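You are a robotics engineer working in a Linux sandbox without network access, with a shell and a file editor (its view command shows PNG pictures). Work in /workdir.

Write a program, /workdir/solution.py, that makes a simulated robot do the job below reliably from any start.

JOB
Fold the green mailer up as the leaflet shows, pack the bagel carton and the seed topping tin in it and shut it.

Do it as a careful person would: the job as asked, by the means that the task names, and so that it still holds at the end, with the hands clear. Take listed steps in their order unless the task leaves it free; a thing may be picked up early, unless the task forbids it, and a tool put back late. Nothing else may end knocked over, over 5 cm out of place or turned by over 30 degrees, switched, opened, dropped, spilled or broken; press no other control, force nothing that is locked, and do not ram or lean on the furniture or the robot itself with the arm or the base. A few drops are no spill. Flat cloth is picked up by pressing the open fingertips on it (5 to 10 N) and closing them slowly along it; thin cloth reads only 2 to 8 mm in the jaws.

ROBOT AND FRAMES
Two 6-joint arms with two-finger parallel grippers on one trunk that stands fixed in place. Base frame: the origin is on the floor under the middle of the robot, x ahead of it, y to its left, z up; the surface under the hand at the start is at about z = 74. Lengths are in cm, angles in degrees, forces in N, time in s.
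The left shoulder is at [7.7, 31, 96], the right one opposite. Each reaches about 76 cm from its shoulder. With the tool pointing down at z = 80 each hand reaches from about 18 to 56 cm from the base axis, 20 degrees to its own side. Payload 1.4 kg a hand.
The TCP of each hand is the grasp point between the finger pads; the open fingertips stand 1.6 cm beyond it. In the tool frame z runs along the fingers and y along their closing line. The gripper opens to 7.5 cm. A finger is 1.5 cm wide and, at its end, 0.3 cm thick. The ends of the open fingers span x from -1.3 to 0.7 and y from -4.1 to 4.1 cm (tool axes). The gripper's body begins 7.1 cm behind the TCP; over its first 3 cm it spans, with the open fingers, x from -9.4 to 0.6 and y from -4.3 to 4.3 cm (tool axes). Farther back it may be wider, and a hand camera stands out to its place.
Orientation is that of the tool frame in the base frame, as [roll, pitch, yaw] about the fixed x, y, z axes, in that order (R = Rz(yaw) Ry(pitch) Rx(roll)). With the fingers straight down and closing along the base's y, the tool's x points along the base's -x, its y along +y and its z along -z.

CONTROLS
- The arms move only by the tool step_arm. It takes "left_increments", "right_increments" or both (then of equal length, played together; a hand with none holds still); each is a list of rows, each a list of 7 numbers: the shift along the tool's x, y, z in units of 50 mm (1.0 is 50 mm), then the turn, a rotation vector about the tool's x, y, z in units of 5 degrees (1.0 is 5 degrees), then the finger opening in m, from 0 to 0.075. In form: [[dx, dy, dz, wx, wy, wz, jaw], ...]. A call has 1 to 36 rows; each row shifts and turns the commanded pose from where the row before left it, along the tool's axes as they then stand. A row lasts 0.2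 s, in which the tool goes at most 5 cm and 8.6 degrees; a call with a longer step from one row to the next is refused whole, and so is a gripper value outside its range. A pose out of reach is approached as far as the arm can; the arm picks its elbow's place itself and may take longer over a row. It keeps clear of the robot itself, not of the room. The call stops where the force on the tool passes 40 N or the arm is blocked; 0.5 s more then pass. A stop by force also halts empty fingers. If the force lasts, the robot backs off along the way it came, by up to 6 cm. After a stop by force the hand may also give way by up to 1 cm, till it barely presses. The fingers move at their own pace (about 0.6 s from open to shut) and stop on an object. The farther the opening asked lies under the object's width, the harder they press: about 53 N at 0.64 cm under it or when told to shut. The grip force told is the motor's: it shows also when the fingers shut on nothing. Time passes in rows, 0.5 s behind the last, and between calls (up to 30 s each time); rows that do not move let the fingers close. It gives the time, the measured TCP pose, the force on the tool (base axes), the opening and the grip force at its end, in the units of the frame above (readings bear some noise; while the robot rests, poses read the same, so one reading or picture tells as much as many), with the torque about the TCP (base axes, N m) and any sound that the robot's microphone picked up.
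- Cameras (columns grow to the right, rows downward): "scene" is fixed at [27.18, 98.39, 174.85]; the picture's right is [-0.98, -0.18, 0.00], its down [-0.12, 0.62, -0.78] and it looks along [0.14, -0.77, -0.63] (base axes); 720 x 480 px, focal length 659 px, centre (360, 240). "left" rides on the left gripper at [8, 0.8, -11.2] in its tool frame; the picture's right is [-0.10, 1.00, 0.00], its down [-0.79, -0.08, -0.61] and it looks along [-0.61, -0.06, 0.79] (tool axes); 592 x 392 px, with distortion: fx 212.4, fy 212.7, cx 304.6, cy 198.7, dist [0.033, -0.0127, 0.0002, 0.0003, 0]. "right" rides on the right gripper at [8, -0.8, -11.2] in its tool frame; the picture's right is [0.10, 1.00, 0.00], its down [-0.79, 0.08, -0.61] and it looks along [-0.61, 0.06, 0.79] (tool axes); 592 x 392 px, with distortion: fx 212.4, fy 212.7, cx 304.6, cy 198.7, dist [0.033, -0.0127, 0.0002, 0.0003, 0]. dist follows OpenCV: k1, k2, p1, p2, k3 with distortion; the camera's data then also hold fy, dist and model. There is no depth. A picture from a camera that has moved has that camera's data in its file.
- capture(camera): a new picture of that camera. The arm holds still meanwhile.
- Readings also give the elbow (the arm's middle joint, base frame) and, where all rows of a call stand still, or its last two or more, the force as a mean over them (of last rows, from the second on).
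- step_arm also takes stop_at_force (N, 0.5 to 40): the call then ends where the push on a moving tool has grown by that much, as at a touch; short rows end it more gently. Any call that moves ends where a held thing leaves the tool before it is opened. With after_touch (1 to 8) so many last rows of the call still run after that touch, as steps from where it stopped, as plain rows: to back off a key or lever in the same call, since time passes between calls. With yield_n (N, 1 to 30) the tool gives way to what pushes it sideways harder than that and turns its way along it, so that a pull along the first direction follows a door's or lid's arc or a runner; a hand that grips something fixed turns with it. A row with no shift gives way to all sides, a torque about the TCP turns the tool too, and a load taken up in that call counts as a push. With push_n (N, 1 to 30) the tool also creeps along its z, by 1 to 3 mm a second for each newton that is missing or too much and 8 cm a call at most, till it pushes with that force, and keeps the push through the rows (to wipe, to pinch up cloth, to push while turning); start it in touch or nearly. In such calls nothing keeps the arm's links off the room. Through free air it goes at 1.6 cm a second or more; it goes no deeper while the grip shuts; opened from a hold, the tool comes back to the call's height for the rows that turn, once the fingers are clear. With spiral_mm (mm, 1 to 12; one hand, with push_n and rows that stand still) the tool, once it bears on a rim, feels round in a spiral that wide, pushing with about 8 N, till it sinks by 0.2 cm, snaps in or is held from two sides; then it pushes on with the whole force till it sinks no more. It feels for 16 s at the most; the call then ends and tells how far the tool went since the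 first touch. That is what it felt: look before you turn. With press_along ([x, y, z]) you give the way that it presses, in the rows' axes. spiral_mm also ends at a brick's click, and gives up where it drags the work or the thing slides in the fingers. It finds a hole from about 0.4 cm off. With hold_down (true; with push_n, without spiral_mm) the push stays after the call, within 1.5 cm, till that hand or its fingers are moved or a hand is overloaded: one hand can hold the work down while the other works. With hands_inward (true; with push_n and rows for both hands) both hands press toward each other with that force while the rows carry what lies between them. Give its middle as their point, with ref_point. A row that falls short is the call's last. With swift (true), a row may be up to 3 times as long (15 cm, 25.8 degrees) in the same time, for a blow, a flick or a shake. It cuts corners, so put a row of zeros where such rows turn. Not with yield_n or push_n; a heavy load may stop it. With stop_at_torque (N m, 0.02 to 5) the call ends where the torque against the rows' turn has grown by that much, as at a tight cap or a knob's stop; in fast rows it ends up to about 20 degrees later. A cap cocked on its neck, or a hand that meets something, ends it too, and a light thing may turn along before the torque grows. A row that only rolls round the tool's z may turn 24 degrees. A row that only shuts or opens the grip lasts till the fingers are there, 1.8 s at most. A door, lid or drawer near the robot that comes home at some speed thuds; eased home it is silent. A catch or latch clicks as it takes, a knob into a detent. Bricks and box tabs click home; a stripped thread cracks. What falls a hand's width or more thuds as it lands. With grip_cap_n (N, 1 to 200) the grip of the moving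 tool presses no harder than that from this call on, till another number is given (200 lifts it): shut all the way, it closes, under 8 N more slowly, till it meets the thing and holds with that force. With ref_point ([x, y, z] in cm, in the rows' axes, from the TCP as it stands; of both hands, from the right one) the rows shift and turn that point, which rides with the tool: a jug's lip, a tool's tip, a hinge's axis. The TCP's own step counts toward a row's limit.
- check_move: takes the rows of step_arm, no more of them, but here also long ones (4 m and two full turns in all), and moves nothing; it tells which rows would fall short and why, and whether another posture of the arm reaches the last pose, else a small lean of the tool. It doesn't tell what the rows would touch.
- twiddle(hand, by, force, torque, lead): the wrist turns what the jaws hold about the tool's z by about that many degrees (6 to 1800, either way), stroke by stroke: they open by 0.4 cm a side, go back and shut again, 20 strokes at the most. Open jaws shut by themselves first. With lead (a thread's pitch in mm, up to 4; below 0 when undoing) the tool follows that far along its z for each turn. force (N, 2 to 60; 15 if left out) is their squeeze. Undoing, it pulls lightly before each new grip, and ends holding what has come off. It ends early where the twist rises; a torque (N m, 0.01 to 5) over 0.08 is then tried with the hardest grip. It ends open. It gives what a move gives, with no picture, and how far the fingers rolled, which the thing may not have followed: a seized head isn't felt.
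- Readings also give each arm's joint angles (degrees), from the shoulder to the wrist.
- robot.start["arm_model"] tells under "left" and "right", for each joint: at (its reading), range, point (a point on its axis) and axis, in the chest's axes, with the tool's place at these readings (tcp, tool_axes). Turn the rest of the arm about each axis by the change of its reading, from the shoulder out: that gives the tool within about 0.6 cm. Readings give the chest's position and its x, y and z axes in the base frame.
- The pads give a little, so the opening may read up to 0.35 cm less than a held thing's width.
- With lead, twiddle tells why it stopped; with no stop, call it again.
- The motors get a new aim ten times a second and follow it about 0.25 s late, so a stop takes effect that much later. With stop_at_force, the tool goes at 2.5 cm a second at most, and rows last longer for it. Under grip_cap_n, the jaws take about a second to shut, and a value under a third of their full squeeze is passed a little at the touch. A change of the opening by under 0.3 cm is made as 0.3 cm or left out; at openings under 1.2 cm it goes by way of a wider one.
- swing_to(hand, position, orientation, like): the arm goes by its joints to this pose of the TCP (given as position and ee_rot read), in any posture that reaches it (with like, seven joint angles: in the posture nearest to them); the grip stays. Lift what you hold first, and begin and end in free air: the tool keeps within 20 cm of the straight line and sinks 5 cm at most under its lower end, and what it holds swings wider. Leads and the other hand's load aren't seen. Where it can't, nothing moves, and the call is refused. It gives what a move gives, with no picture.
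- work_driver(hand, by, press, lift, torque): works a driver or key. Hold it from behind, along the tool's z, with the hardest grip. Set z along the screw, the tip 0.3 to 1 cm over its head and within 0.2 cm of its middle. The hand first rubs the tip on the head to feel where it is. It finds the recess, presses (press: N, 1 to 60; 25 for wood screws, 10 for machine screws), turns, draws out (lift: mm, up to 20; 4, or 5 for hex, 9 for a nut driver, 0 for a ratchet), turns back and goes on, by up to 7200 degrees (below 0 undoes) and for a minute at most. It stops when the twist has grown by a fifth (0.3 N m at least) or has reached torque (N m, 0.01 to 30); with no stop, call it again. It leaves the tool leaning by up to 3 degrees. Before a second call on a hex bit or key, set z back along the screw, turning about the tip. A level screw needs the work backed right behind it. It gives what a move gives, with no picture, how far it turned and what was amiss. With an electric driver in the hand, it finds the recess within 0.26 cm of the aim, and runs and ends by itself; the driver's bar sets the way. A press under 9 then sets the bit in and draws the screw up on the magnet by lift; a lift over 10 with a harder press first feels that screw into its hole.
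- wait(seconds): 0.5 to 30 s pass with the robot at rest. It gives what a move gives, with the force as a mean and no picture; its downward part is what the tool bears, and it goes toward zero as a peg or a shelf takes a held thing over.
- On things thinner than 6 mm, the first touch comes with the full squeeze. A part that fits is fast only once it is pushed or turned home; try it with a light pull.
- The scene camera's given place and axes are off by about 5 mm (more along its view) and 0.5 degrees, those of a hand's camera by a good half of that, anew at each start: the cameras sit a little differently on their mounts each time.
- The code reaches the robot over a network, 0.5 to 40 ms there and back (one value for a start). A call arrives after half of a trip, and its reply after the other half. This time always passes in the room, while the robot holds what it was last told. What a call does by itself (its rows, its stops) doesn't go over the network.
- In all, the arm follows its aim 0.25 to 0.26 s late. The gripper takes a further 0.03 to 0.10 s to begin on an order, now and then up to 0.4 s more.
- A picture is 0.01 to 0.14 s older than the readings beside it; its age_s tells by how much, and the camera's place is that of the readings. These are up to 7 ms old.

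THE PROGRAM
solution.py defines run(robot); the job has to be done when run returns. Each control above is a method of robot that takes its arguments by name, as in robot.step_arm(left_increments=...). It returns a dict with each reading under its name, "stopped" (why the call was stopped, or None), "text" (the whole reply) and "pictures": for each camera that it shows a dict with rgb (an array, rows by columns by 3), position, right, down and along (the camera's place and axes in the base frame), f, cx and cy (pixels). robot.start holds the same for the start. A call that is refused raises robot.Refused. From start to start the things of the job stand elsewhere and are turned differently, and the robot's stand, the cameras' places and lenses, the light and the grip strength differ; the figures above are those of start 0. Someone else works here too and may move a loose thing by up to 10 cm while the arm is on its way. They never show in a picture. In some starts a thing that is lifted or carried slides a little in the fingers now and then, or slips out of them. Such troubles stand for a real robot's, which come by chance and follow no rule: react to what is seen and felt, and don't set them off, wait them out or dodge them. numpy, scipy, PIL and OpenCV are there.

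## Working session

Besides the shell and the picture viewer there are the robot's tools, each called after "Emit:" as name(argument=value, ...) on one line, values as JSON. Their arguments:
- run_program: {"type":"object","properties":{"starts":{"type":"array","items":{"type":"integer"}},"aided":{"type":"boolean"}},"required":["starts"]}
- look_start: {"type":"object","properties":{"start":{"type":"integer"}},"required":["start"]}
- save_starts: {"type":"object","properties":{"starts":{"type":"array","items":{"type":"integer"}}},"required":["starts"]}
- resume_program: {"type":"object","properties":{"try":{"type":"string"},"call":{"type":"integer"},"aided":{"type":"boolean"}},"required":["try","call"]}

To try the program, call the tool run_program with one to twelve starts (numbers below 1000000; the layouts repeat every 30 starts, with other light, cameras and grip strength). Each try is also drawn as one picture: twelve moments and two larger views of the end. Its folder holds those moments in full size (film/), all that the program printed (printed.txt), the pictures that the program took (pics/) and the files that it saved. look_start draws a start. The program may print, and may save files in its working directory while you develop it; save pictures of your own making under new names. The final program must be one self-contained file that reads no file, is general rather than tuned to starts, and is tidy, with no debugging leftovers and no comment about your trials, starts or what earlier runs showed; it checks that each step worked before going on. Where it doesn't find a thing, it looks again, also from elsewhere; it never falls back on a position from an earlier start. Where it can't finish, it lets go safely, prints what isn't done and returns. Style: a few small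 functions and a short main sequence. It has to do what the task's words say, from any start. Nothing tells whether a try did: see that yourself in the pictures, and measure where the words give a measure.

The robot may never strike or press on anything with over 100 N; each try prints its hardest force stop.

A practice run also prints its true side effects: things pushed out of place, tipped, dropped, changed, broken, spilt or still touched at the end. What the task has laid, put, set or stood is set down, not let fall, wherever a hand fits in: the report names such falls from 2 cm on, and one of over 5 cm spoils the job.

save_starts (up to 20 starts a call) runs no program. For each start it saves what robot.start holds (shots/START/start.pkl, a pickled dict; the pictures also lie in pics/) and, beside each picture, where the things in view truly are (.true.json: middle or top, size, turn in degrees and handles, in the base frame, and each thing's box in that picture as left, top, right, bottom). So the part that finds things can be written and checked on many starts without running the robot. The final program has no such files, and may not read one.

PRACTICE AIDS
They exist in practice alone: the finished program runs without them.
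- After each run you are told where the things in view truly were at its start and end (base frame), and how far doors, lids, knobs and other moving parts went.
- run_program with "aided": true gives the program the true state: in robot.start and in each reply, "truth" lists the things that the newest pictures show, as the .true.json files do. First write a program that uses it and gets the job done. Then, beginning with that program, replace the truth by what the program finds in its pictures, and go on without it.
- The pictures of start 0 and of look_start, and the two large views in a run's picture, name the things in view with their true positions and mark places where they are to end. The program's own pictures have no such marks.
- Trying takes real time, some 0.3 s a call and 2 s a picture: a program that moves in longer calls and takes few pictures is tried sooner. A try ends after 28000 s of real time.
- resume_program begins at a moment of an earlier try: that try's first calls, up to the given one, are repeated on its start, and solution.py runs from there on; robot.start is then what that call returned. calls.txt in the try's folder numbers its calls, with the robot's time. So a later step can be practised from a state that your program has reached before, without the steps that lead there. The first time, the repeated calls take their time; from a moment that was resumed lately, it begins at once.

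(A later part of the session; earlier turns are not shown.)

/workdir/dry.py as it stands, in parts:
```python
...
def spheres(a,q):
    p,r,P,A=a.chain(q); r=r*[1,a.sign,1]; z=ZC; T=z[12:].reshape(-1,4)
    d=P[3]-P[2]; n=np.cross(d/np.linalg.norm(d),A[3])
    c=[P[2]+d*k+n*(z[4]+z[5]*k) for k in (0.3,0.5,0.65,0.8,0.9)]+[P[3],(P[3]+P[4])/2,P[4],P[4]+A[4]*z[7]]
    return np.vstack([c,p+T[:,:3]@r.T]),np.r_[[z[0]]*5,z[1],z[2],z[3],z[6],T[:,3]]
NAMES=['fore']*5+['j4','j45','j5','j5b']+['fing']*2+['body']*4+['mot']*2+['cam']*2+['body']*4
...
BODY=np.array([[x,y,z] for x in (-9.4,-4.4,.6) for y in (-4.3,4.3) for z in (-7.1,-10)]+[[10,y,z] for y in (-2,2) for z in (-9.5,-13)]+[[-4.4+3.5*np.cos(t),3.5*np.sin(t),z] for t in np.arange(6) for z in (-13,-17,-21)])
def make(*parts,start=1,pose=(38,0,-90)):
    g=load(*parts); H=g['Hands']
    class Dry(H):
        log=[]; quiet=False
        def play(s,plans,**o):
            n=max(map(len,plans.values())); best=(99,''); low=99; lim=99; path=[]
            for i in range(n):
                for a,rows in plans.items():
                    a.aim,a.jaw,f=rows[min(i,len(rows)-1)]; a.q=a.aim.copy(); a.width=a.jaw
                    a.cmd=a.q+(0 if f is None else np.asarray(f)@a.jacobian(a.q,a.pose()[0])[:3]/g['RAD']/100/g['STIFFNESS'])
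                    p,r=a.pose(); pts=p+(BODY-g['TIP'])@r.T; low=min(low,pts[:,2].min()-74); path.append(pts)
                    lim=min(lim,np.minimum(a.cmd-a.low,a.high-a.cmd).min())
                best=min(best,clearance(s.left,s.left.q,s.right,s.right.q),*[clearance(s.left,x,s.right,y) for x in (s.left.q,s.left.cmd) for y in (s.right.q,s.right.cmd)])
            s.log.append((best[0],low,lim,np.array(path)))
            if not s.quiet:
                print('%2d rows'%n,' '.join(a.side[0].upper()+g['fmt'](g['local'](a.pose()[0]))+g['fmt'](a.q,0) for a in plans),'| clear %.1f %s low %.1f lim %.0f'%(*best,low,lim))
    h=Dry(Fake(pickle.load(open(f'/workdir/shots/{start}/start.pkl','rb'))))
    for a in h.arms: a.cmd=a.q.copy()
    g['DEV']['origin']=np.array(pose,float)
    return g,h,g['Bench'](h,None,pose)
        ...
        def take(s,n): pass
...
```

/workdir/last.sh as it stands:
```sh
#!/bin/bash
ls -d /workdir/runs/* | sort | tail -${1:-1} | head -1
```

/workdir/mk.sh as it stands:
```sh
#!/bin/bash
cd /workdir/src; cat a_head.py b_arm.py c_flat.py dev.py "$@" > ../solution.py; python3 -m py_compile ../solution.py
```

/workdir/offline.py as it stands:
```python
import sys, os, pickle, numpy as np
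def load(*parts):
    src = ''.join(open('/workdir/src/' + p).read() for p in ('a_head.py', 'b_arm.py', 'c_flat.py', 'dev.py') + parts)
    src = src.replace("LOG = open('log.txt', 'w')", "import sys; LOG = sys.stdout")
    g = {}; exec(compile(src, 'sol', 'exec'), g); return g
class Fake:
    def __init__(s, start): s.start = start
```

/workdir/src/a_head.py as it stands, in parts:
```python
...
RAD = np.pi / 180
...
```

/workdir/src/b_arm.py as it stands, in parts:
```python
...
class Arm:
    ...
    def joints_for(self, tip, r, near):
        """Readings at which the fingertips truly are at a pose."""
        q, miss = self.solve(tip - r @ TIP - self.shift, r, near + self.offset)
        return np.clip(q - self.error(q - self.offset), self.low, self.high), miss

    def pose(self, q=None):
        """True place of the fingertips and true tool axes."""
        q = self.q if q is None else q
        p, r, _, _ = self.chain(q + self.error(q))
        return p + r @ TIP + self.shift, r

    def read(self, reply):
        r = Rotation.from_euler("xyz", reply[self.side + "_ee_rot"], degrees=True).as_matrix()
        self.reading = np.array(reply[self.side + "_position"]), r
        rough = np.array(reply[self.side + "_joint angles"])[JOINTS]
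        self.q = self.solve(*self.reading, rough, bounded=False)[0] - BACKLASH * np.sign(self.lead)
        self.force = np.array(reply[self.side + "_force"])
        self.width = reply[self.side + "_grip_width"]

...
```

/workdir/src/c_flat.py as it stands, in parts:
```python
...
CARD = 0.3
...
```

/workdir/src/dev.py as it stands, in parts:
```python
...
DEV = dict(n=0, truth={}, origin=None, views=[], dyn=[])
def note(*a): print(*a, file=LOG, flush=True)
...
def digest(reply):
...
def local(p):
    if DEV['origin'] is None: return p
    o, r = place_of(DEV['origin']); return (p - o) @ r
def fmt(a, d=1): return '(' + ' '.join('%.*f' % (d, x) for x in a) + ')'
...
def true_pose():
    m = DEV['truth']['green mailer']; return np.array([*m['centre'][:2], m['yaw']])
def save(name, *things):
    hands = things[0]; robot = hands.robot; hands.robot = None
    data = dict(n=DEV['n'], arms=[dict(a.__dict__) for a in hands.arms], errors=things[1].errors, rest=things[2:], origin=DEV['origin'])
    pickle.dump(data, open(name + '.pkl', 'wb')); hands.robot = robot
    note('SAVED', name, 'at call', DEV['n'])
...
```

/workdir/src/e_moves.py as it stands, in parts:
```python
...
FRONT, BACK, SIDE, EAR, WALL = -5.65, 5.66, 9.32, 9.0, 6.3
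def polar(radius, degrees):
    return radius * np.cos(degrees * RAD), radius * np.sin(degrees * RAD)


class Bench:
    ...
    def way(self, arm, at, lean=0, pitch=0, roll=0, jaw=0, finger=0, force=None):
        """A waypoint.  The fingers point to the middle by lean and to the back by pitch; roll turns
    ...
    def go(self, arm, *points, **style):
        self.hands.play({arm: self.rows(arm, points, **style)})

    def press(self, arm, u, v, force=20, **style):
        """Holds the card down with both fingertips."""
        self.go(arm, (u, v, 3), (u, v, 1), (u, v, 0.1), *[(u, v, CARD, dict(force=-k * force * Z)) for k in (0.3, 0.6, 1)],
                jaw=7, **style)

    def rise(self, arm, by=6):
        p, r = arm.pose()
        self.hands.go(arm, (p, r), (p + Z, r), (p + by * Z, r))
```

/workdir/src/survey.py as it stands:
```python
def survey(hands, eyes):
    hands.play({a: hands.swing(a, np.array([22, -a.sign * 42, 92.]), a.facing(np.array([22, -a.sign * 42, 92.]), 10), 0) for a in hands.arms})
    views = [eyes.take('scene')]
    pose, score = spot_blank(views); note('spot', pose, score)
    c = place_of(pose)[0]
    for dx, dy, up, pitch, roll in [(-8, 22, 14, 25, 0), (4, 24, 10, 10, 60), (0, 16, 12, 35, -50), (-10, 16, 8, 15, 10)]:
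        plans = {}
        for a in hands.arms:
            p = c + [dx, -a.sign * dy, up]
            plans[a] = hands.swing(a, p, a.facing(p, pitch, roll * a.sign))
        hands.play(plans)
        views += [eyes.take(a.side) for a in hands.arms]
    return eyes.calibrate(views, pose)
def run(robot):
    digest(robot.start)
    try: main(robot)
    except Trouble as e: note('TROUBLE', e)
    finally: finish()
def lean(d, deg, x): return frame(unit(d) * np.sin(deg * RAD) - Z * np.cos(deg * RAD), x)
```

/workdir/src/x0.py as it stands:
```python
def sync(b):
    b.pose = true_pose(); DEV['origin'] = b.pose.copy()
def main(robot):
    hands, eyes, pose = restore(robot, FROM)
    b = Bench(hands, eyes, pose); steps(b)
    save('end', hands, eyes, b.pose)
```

```bash
cd /workdir && cat > src/x1.py <<'EOF'
FROM = '/workdir/tmp/good1.pkl'
def steps(b):
    hands = b.hands; L, R = hands.arms
    global trace
    def trace(hands, reply, arms): DEV['n'] += 1; digest(reply)
    b.go(R, (22, -5, 14), lean=10, pitch=10, roll=30)
    b.go(L, (8, -5, 5), pitch=15, roll=0, jaw=7)
    b.go(L, (8, -5, 5), lean=25, roll=90, jaw=7)
    b.press(L, 8, -5, 15, lean=25, roll=90)
    def ang(): return DEV['truth']['green mailer right front ear']['now']
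    def arc(a, r=5.25, f=0, dw=0, down=0):
        c, s = polar(1, a); return (EAR + r * c, -8.4, r * s + dw, dict(force=f * np.array([-c, 0, -s]) - down * Z))
    for lam, F in [(0, 1.5), (0, 3), (0, 6), (10, 1.5), (10, 3), (10, 6), (25, 1.5), (25, 3), (25, 6), (-8, 3), (40, 3)]:
        st = dict(lean=lam, jaw=7, finger=-1)
        if lam < 0: st = dict(lean=lam, jaw=7, finger=1)
        if lam < 0: st = dict(lean=2, jaw=0)
        tip = lambda: local(R.pose()[0] - st.get('finger', 0) * -3.5 * R.pose()[1][:, 1])
        b.go(R, arc(0, 6.5, 0, 2), **st)
        b.go(R, arc(0, 6.2, 0, 1.0), arc(0, 6.2, 0, 0.4), arc(0, 6.1, 0, 0), arc(0, 6.0, 0, 0, 2), arc(0, 5.6, 1, 0, 2), arc(0, 5.25, 1, 0, 2), arc(0, 5.25, F, 0, 2), arc(0, 5.25, F, 0, 1), **st)
        s = f'lam {lam} F {F} touch {fmt(tip(), 2)}'
        b.go(R, arc(2, f=F), arc(6, f=F), arc(10, f=F), **st)
        s += f' up {fmt(tip(), 2)} {ang()}'
        for k in (1, 2, 4):
            r = hands.robot.wait(seconds=k); digest(r); R.read(r); s += f' {ang()}'
        s += f' {fmt(tip(), 2)}'
        b.go(R, arc(10), arc(10, 6.5), **st)
        note(s, ang(), true_pose())
EOF
./mk.sh e_moves.py survey.py x0.py x1.py
```

```text
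(no output)
```

Emit:
resume_program(try="008_start1", call=16, aided=true)

```text
start 1: the program ran to its end; ended at 178 s after 81 calls; force stops 0; side effects: post box is still touched; post box front is still touched; picture: runs/017_start1/film.png
truly, at the start (base frame, cm): green mailer middle [37.5, -7.0, 74.1], turned -91.0 degrees; bagel carton middle [49.2, 28.5, 75.1], turned 33.0 degrees; green mailer inside top [37.9, -7.0, 74.3], turned -91.0 degrees; seed topping tin middle [47.7, -26.5, 74.8], turned -11.0 degrees; green mailer right inner wall middle [37.3, -26.4, 74.1], turned to 0.0 degrees (shut 90.0, open 0.0); green mailer right wall top middle [37.3, -23.0, 74.1], turned to 0.0 degrees (shut 90.0, open 0.0); green mailer right front ear middle [28.7, -18.4, 74.1], turned to -0.0 degrees (shut 90.0, open 0.0); green mailer left inner wall middle [37.7, 12.4, 74.1], turned to 0.0 degrees (shut 90.0, open 0.0); green mailer right outer wall middle [37.3, -19.5, 74.1], turned to -0.0 degrees (shut 90.0, open 0.0); green mailer left wall top middle [37.7, 9.0, 74.1], turned to 0.0 degrees (shut 90.0, open 0.0); green mailer right back ear middle [46.0, -18.6, 74.1], turned to 0.0 degrees (shut 90.0, open 0.0)
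truly, at the end (base frame, cm): green mailer middle [37.5, -6.9, 74.2], turned -91.0 degrees; bagel carton middle [49.2, 28.5, 75.1], turned 33.0 degrees; green mailer inside top [37.9, -6.9, 74.3], turned -91.0 degrees; seed topping tin middle [47.7, -26.5, 74.8], turned -11.0 degrees; green mailer left front ear middle [29.0, 4.7, 74.2], turned to 0.1 degrees (shut 90.0, open 0.0); green mailer right front ear middle [28.7, -18.3, 74.2], turned to -0.0 degrees (shut 90.0, open 0.0); green mailer left outer wall middle [37.6, 5.6, 74.2], turned to 0.0 degrees (shut 90.0, open 0.0); green mailer left wall top middle [37.7, 9.1, 74.2], turned to -0.0 degrees (shut 90.0, open 0.0); green mailer right outer wall middle [37.3, -19.4, 74.2], turned to -0.0 degrees (shut 90.0, open 0.0); green mailer right wall top middle [37.3, -22.9, 74.2], turned to -0.0 degrees (shut 90.0, open 0.0); green mailer front wall middle [28.7, -6.8, 74.2], turned to -0.0 degrees (shut 90.0, open 0.0); green mailer right inner wall middle [37.2, -26.3, 74.2], turned to -0.0 degrees (shut 90.0, open 0.0); green mailer left inner wall middle [37.7, 12.5, 74.2], turned to -0.0 degrees (shut 90.0, open 0.0); green mailer left back ear middle [46.3, 4.5, 74.2], turned to 0.1 degrees (shut 90.0, open 0.0); green mailer back wall middle [46.3, -7.0, 74.2], turned to -0.0 degrees (shut 90.0, open 0.0); green mailer right back ear middle [46.0, -18.5, 74.2], turned to -0.0 degrees (shut 90.0, open 0.0)
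truly, parts that move: green mailer right inner wall turns from 90 (shut) to 0 (open) degrees: 0 at the start, 0 to 0 on the way, -0 at the end; green mailer right wall top turns from 90 (shut) to 0 (open) degrees: 0 at the start, 0 to 0 on the way, -0 at the end; green mailer right front ear turns from 90 (shut) to 0 (open) degrees: -0 at the start, -0 to 9.8 on the way, -0 at the end; green mailer left inner wall turns from 90 (shut) to 0 (open) degrees: 0 at the start, 0 to 0 on the way, -0 at the end; green mailer right outer wall turns from 90 (shut) to 0 (open) degrees: -0 at the start, -0 to -0 on the way, -0 at the end; green mailer left wall top turns from 90 (shut) to 0 (open) degrees: 0 at the start, 0 to 0 on the way, -0 at the end; green mailer right back ear turns from 90 (shut) to 0 (open) degrees: 0 at the start, 0 to 0 on the way, -0 at the end; green mailer left outer wall turns from 90 (shut) to 0 (open) degrees: -0 at the start, -0 to 0.1 on the way, 0 at the end
```

```bash
cd /workdir && cat $(./last.sh)/log.txt | cut -c1-200
```

```text
lam 0 F 1.5 touch (14.21 -8.30 0.25) up (13.80 -8.00 0.89) 0.0 0.0 0.0 0.0 (13.74 -7.89 0.94) 0.0 [ 37.5  -7.  -91. ]
lam 0 F 3 touch (13.35 -8.20 0.23) up (12.98 -7.77 0.80) -0.0 -0.0 -0.0 -0.0 (12.95 -7.70 0.81) -0.0 [ 37.5  -7.  -91. ]
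lam 0 F 6 touch (12.50 -8.28 0.23) up (11.80 -7.67 0.86) -0.0 -0.0 -0.0 -0.0 (11.72 -7.59 0.93) -0.0 [ 37.5  -7.  -91. ]
lam 10 F 1.5 touch (14.25 -8.25 -0.02) up (13.68 -8.33 0.88) 0.9 0.9 0.9 0.9 (13.59 -8.15 0.96) 0.9 [ 37.5  -7.  -91. ]
lam 10 F 3 touch (13.89 -8.23 -0.03) up (13.88 -8.23 0.69) 8.7 8.8 9.0 9.2 (13.86 -8.22 0.74) 0.0 [ 37.5  -7.  -91. ]
lam 10 F 6 touch (13.82 -8.28 -0.02) up (13.75 -8.28 0.79) 9.4 9.4 9.6 9.8 (13.74 -8.29 0.84) 0.0 [ 37.5  -6.9 -91. ]
lam 25 F 1.5 touch (15.01 -8.68 0.04) up (13.69 -8.22 0.99) -0.0 -0.0 -0.0 -0.0 (13.64 -8.18 1.06) -0.0 [ 37.5  -6.9 -91. ]
lam 25 F 3 touch (15.10 -8.72 0.05) up (13.11 -8.23 1.11) -0.0 -0.0 -0.0 -0.0 (13.07 -8.17 1.15) -0.0 [ 37.5  -6.9 -91. ]
lam 25 F 6 touch (13.86 -8.47 0.11) up (13.05 -8.56 1.00) 0.3 0.3 0.3 0.3 (12.48 -8.36 1.21) 0.3 [ 37.5  -6.9 -91. ]
lam -8 F 3 touch (14.13 -8.67 -0.09) up (13.99 -8.65 0.75) 8.4 0.1 0.1 0.1 (13.57 -8.63 0.86) 0.1 [ 37.5  -6.9 -91. ]
lam 40 F 3 touch (14.05 -8.51 0.05) up (13.76 -8.30 1.06) -0.0 -0.0 -0.0 -0.0 (13.73 -8.27 1.10) -0.0 [ 37.5  -6.9 -91. ]
SAVED end at call 64
```

```bash
cd /workdir && cat > t_body.py <<'EOF'
from dry import *
import re
g,h,b=make('e_moves.py'); L,R=h.arms
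np.set_printoptions(precision=1,suppress=True)
D=pickle.load(open('runs/015_start1/checks.pkl','rb')); n=0; ok=[]
for ql,w,qs,t in D:
    m=re.search(r'\(row (\d+): ([^;]*);',t)
    k=int(m[1])-1 if m else len(qs)
    for q in qs[:k:4]:
        c,r=spheres(R,q); i=(c[:,0]-r).argmin(); ok.append((c[i,0]-r[i],*c[i],NAMES[i],q))
    if m and 'body' in m[2]:
        c,r=spheres(R,qs[k]); i=(c[:,0]-r).argmin(); n+=1
        if n<14: print(k,NAMES[i],c[i],'x-r %.1f'%(c[i,0]-r[i]),qs[k].round())
ok.sort(key=lambda x:x[0])
for o in ok[:60:8]: print('ok',np.array(o[:4]),o[4],o[5].round())
w=b.way(R,(3,-13.5,1.5),lean=10,pitch=40,roll=90,jaw=4,finger=1); q,_=R.joints_for(w[0]+[-.6,-4,0],w[1],np.array([30,30,90,40,90,0.])); c,r=spheres(R,q); print(q,c[5:9],r[5:9])
EOF
python3 t_body.py
```

```text
0 fore [ 11.  -26.1 116.5] x-r 8.1 [ 38.  -2. 170. -22. 110. -27.]
0 fore [  5.8 -30.  116.5] x-r 3.0 [ 15. -19. 173. -12.  90.  23.]
0 fore [ 10.3 -30.1 117.1] x-r 7.5 [ -2.  -8. 167. -21.  71.  19.]
0 fore [  5.2 -30.2 117. ] x-r 2.4 [ 17. -22. 168.  -6.  84.  -3.]
0 fore [ 10.8 -29.2 117.1] x-r 8.0 [  9.  -7. 167. -17.  99.   7.]
0 fore [ 16.9 -34.4 116.8] x-r 14.1 [-22.   9. 153.  -4.  51.   0.]
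0 fore [ 14.1 -28.2 117.2] x-r 11.3 [ 12.   1. 160. -13.  84.  21.]
0 fore [  9.2 -28.  117.4] x-r 6.3 [ 32. -10. 166. -10. 111.  26.]
0 fore [ 12.5 -29.5 116.3] x-r 9.7 [  4.  -1. 171. -31.  79.  18.]
0 fore [  9.6 -28.9 117.5] x-r 6.8 [ 16. -10. 165.  -2.  98.  17.]
0 fore [  8.  -30.2 117.7] x-r 5.2 [ -6. -15. 163.  -9.  77.   7.]
0 fore [ 13.6 -29.1 116.8] x-r 10.7 [  6.   0. 165. -24.  74.  24.]
0 fore [ 12.6 -30.7 116.6] x-r 9.8 [ -6.  -2. 168. -28.  82.   3.]
ok [ -7.2  -4.3 -29.8 113. ] fore [ -1. -50. 169.  12.  75.  19.]
ok [ -4.1  -1.3 -30.6 116.1] fore [  5. -41. 160.  21.  85.  36.]
ok [ -2.7   0.2 -32.2 116.7] fore [ 21. -38. 159.  19.  96.  47.]
ok [ -1.6   1.2 -31.8 116.3] fore [ 20. -34. 165.   5.  76. -49.]
ok [ -0.2   2.6 -30.1 116.6] fore [  1. -29. 167.  -4.  71.  26.]
ok [  0.2   3.1 -30.2 117.6] fore [  3. -29. 160.   7.  84.  13.]
ok [  0.6   3.4 -30.7 116.8] fore [ 15. -27. 167.  -8.  82.  35.]
ok [  0.8   3.7 -30.4 117.6] fore [ 10. -27. 161.  23.  91. -77.]
[ 72.9  21.5 145.3  -9.6 125.2 -20.8] [[12.8 -7.9 98.1]
 [13.8 -4.8 95.5]
 [14.7 -1.7 92.8]
 [14.6 -2.1 92.6]] [5.9 4.8 4.6 4.4]
```

```bash
cd /workdir && python3 - <<'EOF'
p='dry.py'; s=open(p).read()
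s=s.replace("low=99; lim=99;","low=99; lim=99; trunk=99;")
s=s.replace("                    lim=min(","                    for q in (a.q,a.cmd): c,rr=spheres(a,q); trunk=min(trunk,(c[5:,0]-rr[5:]).min()-9,(152-q[2])/2)\n                    lim=min(")
s=s.replace("low %.1f lim %.0f'%(*best,low,lim)","low %.1f lim %.0f trunk %.0f'%(*best,low,lim,trunk)")
s=s.replace("(38,0,-90)\n    g,h,b","(39,0,-90)\n    g,h,b")
open(p,'w').write(s)
EOF
cat >> src/e_moves.py <<'EOF'


class Flap:
    """A panel that lies flat: a point on its hinge, the way it points (X or -Y) and its length."""

    def __init__(self, u, v, out, length):
        self.hinge, self.out, self.length = np.array([u, v, 0.0]), out, length
        self.tilt, self.style = ("lean", dict(finger=-1)) if out[0] else ("pitch", dict(finger=1, roll=90, lean=5))

    def at(self, angle, beyond=0, up=0, push=0, down=0, tilt=None):
        ray = self.out * np.cos(angle * RAD) + Z * np.sin(angle * RAD)
        changes = dict(force=-push * ray - down * Z, **({} if tilt is None else {self.tilt: tilt}))
        return (*(self.hinge + (self.length + beyond) * ray + up * Z), changes)


def peel(bench, arm, flap):
    """Lifts a flat panel by friction on its edge, far enough for it to stay ajar."""
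    at = flap.at
    bench.go(arm, at(0, 1.2, 3, tilt=10), at(0, 1.0, 1), at(0, 0.9, 0.4), at(0, 0.8), at(0, 0.7, down=2), at(0, 0.3, push=1, down=2),
             at(0, push=2, down=2), at(0, push=4, down=2), at(0, push=4, down=1), jaw=7, **flap.style)
    bench.go(arm, at(2, push=4, tilt=10), at(7, push=4), at(15, push=4, tilt=6), at(25, push=4, tilt=0), at(35, push=3, tilt=-5),
             at(42, push=3, tilt=-8), at(42, 1.0), at(30, 2.0, tilt=5), jaw=7, **flap.style)


def crease(bench, arm, flap, tilt):
    """Gets under a panel that is ajar and presses it right over, so that it springs back to upright."""
    at = flap.at
    bench.go(arm, at(15, 2, tilt=tilt), at(0, 1.5, 0.8), at(0, 1.0, 0.25), at(0, 0.3, 0.2), at(2, -0.1), at(8, -0.6), at(20, -1.0),
             *[at(angle, -1.4) for angle in (35, 55, 75, 95, 115, 135, 155, 170, 178, 178)], **flap.style)
    bench.go(arm, at(150, -1.4, tilt=tilt), at(120, -1.2), at(90, -0.8), at(70, 0), at(70, 3), **flap.style)


def crease_front_ear(bench, arm):
    """Sweeps the ear of the standing front wall round and pinches it flat against the wall."""
    def at(angle, radius=3.3, w=2.8, **style):
        u, v = polar(radius, angle)
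        return EAR + u, FRONT + v, w, style
    style = dict(lean=42, roll=90, jaw=7.5, finger=-1)
    bench.go(arm, at(-50, w=9), at(-45), *[at(angle) for angle in range(-20, 141, 20)], **style)
    bench.go(arm, at(150, jaw=5), at(160, jaw=3), at(170, jaw=1.5), at(174, jaw=0.8), at(174), at(174), **style)
    bench.go(arm, at(160, jaw=3), at(130, jaw=6), at(90), at(60), at(60, w=9), **style)
EOF
cat > src/x1.py <<'EOF'
FROM = '/workdir/tmp/good1.pkl'
def steps(b):
    hands = b.hands; L, R = hands.arms
    b.go(R, (22, -5, 14), lean=10, pitch=10, roll=30)
    b.go(L, (0, 6.5, 5), lean=15, roll=90, jaw=7)
    b.press(L, 0, 6.5, 12, lean=15, roll=90)
    start, goal = b.pose.copy(), np.array([39, 0, -90.]); ways = []
    pull = np.array([0, 6.5, 0]) if start[1] < -1 else 0 * Z
    for k in np.linspace(0, 1, 9)[1:]:
        b.pose = start + k * (goal - start); ways.append(b.way(L, (0, 6.5, CARD), lean=15, roll=90, jaw=7, force=-12 * Z + 5 * np.array([1, 0.25, 0])))
    hands.go(L, *ways); b.rise(L, 4); sync(b); note(b.pose)
    b.go(L, (4, 6, 5), lean=30, roll=90, jaw=7)
    b.press(L, 4, 6, 15, lean=30, roll=90)
    front = Flap(3.5, FRONT, -Y, WALL)
    b.go(R, (4, -13, 8), lean=10, pitch=10, roll=90, jaw=7, finger=1)
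    peel(b, R, front); crease(b, R, front, 20)
    if not hasattr(hands, 'log'): save('front', hands, b.eyes, b.pose)
    b.eyes.take('right')
    crease_front_ear(b, R)
    b.eyes.take('right')
    ear = Flap(EAR, 8.4, X, 4.95)
    b.go(R, (16, 8, 9), lean=10, jaw=7, finger=-1)
    peel(b, R, ear); crease(b, R, ear, 30)
    b.go(R, (22, 0, 9), lean=10, jaw=7, finger=-1)
    peel(b, R, Flap(16, 0, X, 6.45))
    b.eyes.take('right')
EOF
python3 dry.py e_moves.py,x0.py,x1.py;  ./mk.sh e_moves.py survey.py x0.py x1.py
```

```text
 1 rows R(22.0 -5.0 14.0)(14 5 118 45 83 -15) | clear 30.6 body/body low 22.0 lim 41 trunk 14
 9 rows L(-0.0 6.5 5.0)(37 55 62 53 78 -52) | clear 12.5 j5/body low 13.2 lim 33 trunk 16
 6 rows L(-0.0 6.5 0.3)(37 59 66 46 78 -52) | clear 11.8 j4/body low 8.3 lim 36 trunk 28
 8 rows L(-0.0 6.5 0.3)(37 59 66 46 78 -52) | clear 11.8 j4/body low 8.5 lim 36 trunk 28
 3 rows L(-0.0 6.5 4.3)(37 56 63 52 78 -52) | clear 11.8 j4/body low 8.5 lim 34 trunk 30
[ 39.   0. -90.]
 3 rows L(-4.0 6.0 5.0)(28 42 88 34 64 -58) | clear 14.5 body/body low 9.7 lim 41 trunk 28
 6 rows L(-4.0 6.0 0.3)(28 47 91 26 64 -58) | clear 18.8 body/body low 4.8 lim 55 trunk 26
 9 rows R(4.1 -9.6 8.6)(53 19 115 32 92 -36) | clear 7.3 j4/j5 low 16.2 lim 43 trunk 10
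10 rows R(3.6 -8.5 0.6)(54 34 113 22 95 -36) | clear 4.1 j4/j5 low 8.4 lim 57 trunk 10
 9 rows R(3.5 -9.4 4.5)(53 30 109 34 91 -37) | clear -1.1 j4/j5 low 8.6 lim 37 trunk 12
19 rows R(3.5 -0.8 0.2)(49 40 108 15 102 -42) | clear 1.2 j4/j5 low 6.8 lim 47 trunk 3
 5 rows R(3.5 -8.8 8.7)(59 21 115 29 105 -32) | clear 1.5 j4/j5 low 9.1 lim 57 trunk 8
17 rows R(6.5 -7.3 2.8)(30 22 136 -2 54 -52) | clear 8.5 body/body low 4.4 lim 23 trunk 1
 6 rows R(5.7 -5.7 2.8)(30 24 132 -0 54 -53) | clear 6.8 body/body low 4.4 lim 39 trunk 9
 6 rows R(10.7 -5.8 9.0)(21 11 131 21 51 -62) | clear 7.2 body/body low 4.4 lim 38 trunk 8
14 rows R(12.6 8.0 9.6)(17 50 62 64 80 18) | clear 7.0 body/fing low 11.1 lim 22 trunk 12
10 rows R(10.5 8.4 0.6)(20 60 66 51 81 20) | clear 5.5 body/fing low 8.4 lim 27 trunk 27
 9 rows R(11.5 8.4 3.8)(20 58 61 59 85 20) | clear 3.3 body/body low 8.6 lim 13 trunk 27
20 rows R(5.5 8.4 0.1)(19 60 72 37 62 21) | clear 3.5 body/fing low 5.5 lim 33 trunk 27
 5 rows R(11.7 8.4 7.5)(11 50 73 50 61 13) | clear 3.7 body/fing low 7.2 lim 36 trunk 27
 3 rows R(18.6 -0.0 9.6)(12 29 98 51 80 13) | clear 9.5 body/fing low 14.5 lim 35 trunk 18
10 rows R(19.0 -0.0 0.6)(12 40 105 34 80 12) | clear 14.5 body/body low 8.4 lim 41 trunk 18
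 9 rows R(19.8 -0.0 4.5)(13 35 102 43 85 13) | clear 10.4 body/body low 8.7 lim 37 trunk 18
```

```bash
cd /workdir && sed -i 's/b.go(L, (4, 6, 5), lean=30/b.go(L, (5.5, 6, 5), lean=32/; s/b.press(L, 4, 6, 15, lean=30/b.press(L, 5.5, 6, 15, lean=32/; s/Flap(3.5, FRONT/Flap(4.5, FRONT/' src/x1.py && sed -i 's/roll=90, lean=5))/roll=90, lean=8))/' src/e_moves.py && python3 dry.py e_moves.py,x0.py,x1.py | sed -n '9,14p' ;  ./mk.sh e_moves.py survey.py x0.py x1.py
```

```text
 9 rows R(4.1 -9.6 8.6)(53 19 115 32 92 -36) | clear 8.5 j4/j5 low 16.2 lim 43 trunk 10
10 rows R(4.6 -8.5 0.6)(52 31 119 17 93 -37) | clear 5.1 body/body low 8.3 lim 53 trunk 10
 9 rows R(4.5 -9.4 4.4)(51 27 114 30 89 -38) | clear 2.5 j4/j5 low 8.5 lim 41 trunk 11
19 rows R(4.5 -0.8 0.2)(47 37 113 10 99 -43) | clear 1.2 body/body low 6.7 lim 42 trunk 3
 5 rows R(4.5 -8.8 8.7)(57 17 120 25 103 -33) | clear 3.1 body/body low 9.0 lim 52 trunk 8
17 rows R(6.5 -7.3 2.8)(30 22 136 -2 54 -52) | clear 9.8 body/body low 4.4 lim 23 trunk 1
```

Emit:
resume_program(try="008_start1", call=16, aided=true)

```text
start 1: the program ran to its end; ended at 72 s after 26 calls; force stops 0; side effects: post box is still touched; post box back is still touched; picture: runs/018_start1/film.png
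truly, at the start (base frame, cm): green mailer middle [37.5, -7.0, 74.1], turned -91.0 degrees; bagel carton middle [49.2, 28.5, 75.1], turned 33.0 degrees; green mailer inside top [37.9, -7.0, 74.3], turned -91.0 degrees; seed topping tin middle [47.7, -26.5, 74.8], turned -11.0 degrees; green mailer right inner wall middle [37.3, -26.4, 74.1], turned to 0.0 degrees (shut 90.0, open 0.0); green mailer right wall top middle [37.3, -23.0, 74.1], turned to 0.0 degrees (shut 90.0, open 0.0); green mailer right front ear middle [28.7, -18.4, 74.1], turned to -0.0 degrees (shut 90.0, open 0.0); green mailer left inner wall middle [37.7, 12.4, 74.1], turned to 0.0 degrees (shut 90.0, open 0.0); green mailer right outer wall middle [37.3, -19.5, 74.1], turned to -0.0 degrees (shut 90.0, open 0.0); green mailer left wall top middle [37.7, 9.0, 74.1], turned to 0.0 degrees (shut 90.0, open 0.0); green mailer right back ear middle [46.0, -18.6, 74.1], turned to 0.0 degrees (shut 90.0, open 0.0)
truly, at the end (base frame, cm): green mailer middle [38.4, -2.0, 74.1], turned -91.0 degrees; bagel carton middle [49.2, 28.5, 75.1], turned 33.0 degrees; green mailer inside top [38.8, -2.0, 74.3], turned -91.0 degrees; seed topping tin middle [47.7, -26.5, 74.8], turned -11.0 degrees; green mailer right inner wall middle [38.1, -21.4, 74.2], turned to -0.1 degrees (shut 90.0, open 0.0); green mailer left back ear middle [47.2, 9.4, 74.2], turned to 0.0 degrees (shut 90.0, open 0.0); green mailer right wall top middle [38.1, -17.9, 74.2], turned to -0.3 degrees (shut 90.0, open 0.0); green mailer back wall middle [47.2, -2.1, 74.1], turned to -0.0 degrees (shut 90.0, open 0.0); green mailer left outer wall middle [38.5, 10.5, 74.2], turned to 0.0 degrees (shut 90.0, open 0.0); green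 mailer right outer wall middle [38.2, -14.5, 74.2], turned to 0.4 degrees (shut 90.0, open 0.0); green mailer left wall top middle [38.6, 14.0, 74.2], turned to -0.0 degrees (shut 90.0, open 0.0); green mailer left lid wing middle [56.0, 8.3, 74.2], turned to 0.0 degrees (shut 90.0, open 0.0); green mailer lid middle [55.8, -2.2, 74.1], turned to 0.0 degrees (shut 90.0, open 0.0); green mailer right front ear middle [29.5, -13.3, 74.2], turned to 0.0 degrees (shut 90.0, open 0.0); green mailer right back ear middle [46.9, -11.1, 76.7], turned to 89.3 degrees (shut 90.0, open 0.0); green mailer left inner wall middle [38.6, 17.5, 74.2], turned to -0.0 degrees (shut 90.0, open 0.0)
truly, parts that move: green mailer right inner wall turns from 90 (shut) to 0 (open) degrees: 0 at the start, -0.1 to 0 on the way, -0.1 at the end; green mailer right wall top turns from 90 (shut) to 0 (open) degrees: 0 at the start, -0.3 to 0 on the way, -0.3 at the end; green mailer right front ear turns from 90 (shut) to 0 (open) degrees: -0 at the start, -0 to -0 on the way, 0 at the end; green mailer left inner wall turns from 90 (shut) to 0 (open) degrees: 0 at the start, 0 to 0 on the way, -0 at the end; green mailer right outer wall turns from 90 (shut) to 0 (open) degrees: -0 at the start, -0 to 0.4 on the way, 0.4 at the end; green mailer left wall top turns from 90 (shut) to 0 (open) degrees: 0 at the start, 0 to 0 on the way, -0 at the end; green mailer right back ear turns from 90 (shut) to 0 (open) degrees: 0 at the start, 0 to 172 on the way, 89.3 at the end; green mailer left outer wall turns from 90 (shut) to 0 (open) degrees: -0 at the start, -0 to -0 on the way, 0 at the end
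```

```bash
cd /workdir && cat $(./last.sh)/log.txt | cut -c1-200
```

```text
17 t20 R(22.0 -4.8 13.9) e(-0.0 0.2 -0.1) F(0 4 -1) j0.0 M(37.5 -7.0 -91)  
18 t23 L(0.0 6.6 5.1) e(0.0 0.1 0.1) F(-8 -10 0) j7.0 M(37.5 -7.0 -91)  
19 t24 L(-0.1 6.3 0.2) e(-0.1 -0.2 -0.1) F(-5 -7 10) j7.0 M(37.5 -7.0 -91)  
20 t27 L(-7.1 7.5 0.1) e(0.1 -0.3 -0.2) F(8 2 10) j7.0 M(38.3 -2.0 -91)  
21 t28 L(-7.0 7.4 3.8) e(0.1 -0.2 -0.3) F(-2 -3 -2) j7.0 M(38.3 -2.0 -91)  
[ 38.3  -2.  -91. ]
22 t29 L(-5.7 5.8 4.7) e(-0.2 -0.2 -0.3) F(3 7 -1) j7.0 M(38.3 -2.0 -91)  
23 t31 L(-5.7 5.7 0.2) e(-0.2 -0.3 -0.1) F(1 -3 13) j7.0 M(38.3 -2.0 -91)  
24 t33 R(4.2 -9.5 8.4) e(0.1 0.1 -0.1) F(5 -3 1) j7.0 M(38.3 -2.0 -91)  
25 t36 R(4.6 -8.2 0.8) e(-0.0 0.3 0.2) F(3 -6 3) j7.0 M(38.4 -2.0 -91)  
26 t38 R(4.5 -9.4 4.4) e(-0.0 -0.1 -0.1) F(-5 5 -2) j7.0 M(38.4 -2.0 -91)  
27 t43 R(4.5 -0.8 0.4) e(-0.0 -0.0 0.2) F(2 -3 4) j0.0 M(38.4 -2.0 -91)  
28 t44 R(4.6 -8.8 8.7) e(0.0 0.0 0.0) F(-1 1 -5) j0.0 M(38.4 -2.0 -91)  
SAVED front at call 28
30 t48 R(6.6 -7.4 2.7) e(0.1 -0.1 -0.1) F(-1 6 -4) j7.5 M(38.4 -2.0 -91)  
31 t50 R(5.7 -5.9 2.8) e(0.0 -0.1 -0.0) F(1 -3 0) j0.7 M(38.4 -2.0 -91)  
32 t52 R(10.6 -5.7 8.9) e(-0.0 0.1 -0.1) F(-1 -0 -4) j6.0 M(38.4 -2.0 -91)  
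34 t55 R(12.6 7.9 9.8) e(0.0 -0.0 0.2) F(-0 -5 0) j7.0 M(38.4 -2.0 -91)  
35 t58 R(10.5 8.1 0.5) e(-0.0 -0.3 -0.1) F(7 -6 1) j7.1 M(38.4 -2.0 -91)  
36 t60 R(11.8 7.9 3.1) e(0.2 -0.5 -0.7) F(-3 5 -2) j7.0 M(38.4 -2.0 -91) rbe=11  
37 t64 R(5.9 8.7 0.6) e(0.5 0.3 0.5) F(2 -3 4) j0.0 M(38.4 -2.0 -91) rbe=172  
38 t66 R(11.5 8.3 7.2) e(-0.2 -0.1 -0.2) F(0 -5 -2) j0.0 M(38.4 -2.0 -91) rbe=89  
39 t67 R(18.5 0.1 9.8) e(-0.1 0.1 0.2) F(-2 8 -1) j7.0 M(38.4 -2.0 -91) rbe=89  
40 t70 R(18.8 -0.1 0.6) e(-0.2 -0.1 -0.0) F(5 -2 1) j7.0 M(38.4 -2.0 -91) rbe=89  
41 t72 R(19.7 -0.1 4.4) e(-0.1 -0.0 -0.1) F(-1 5 -1) j7.0 M(38.4 -2.0 -91) rbe=89  
SAVED end at call 42
```

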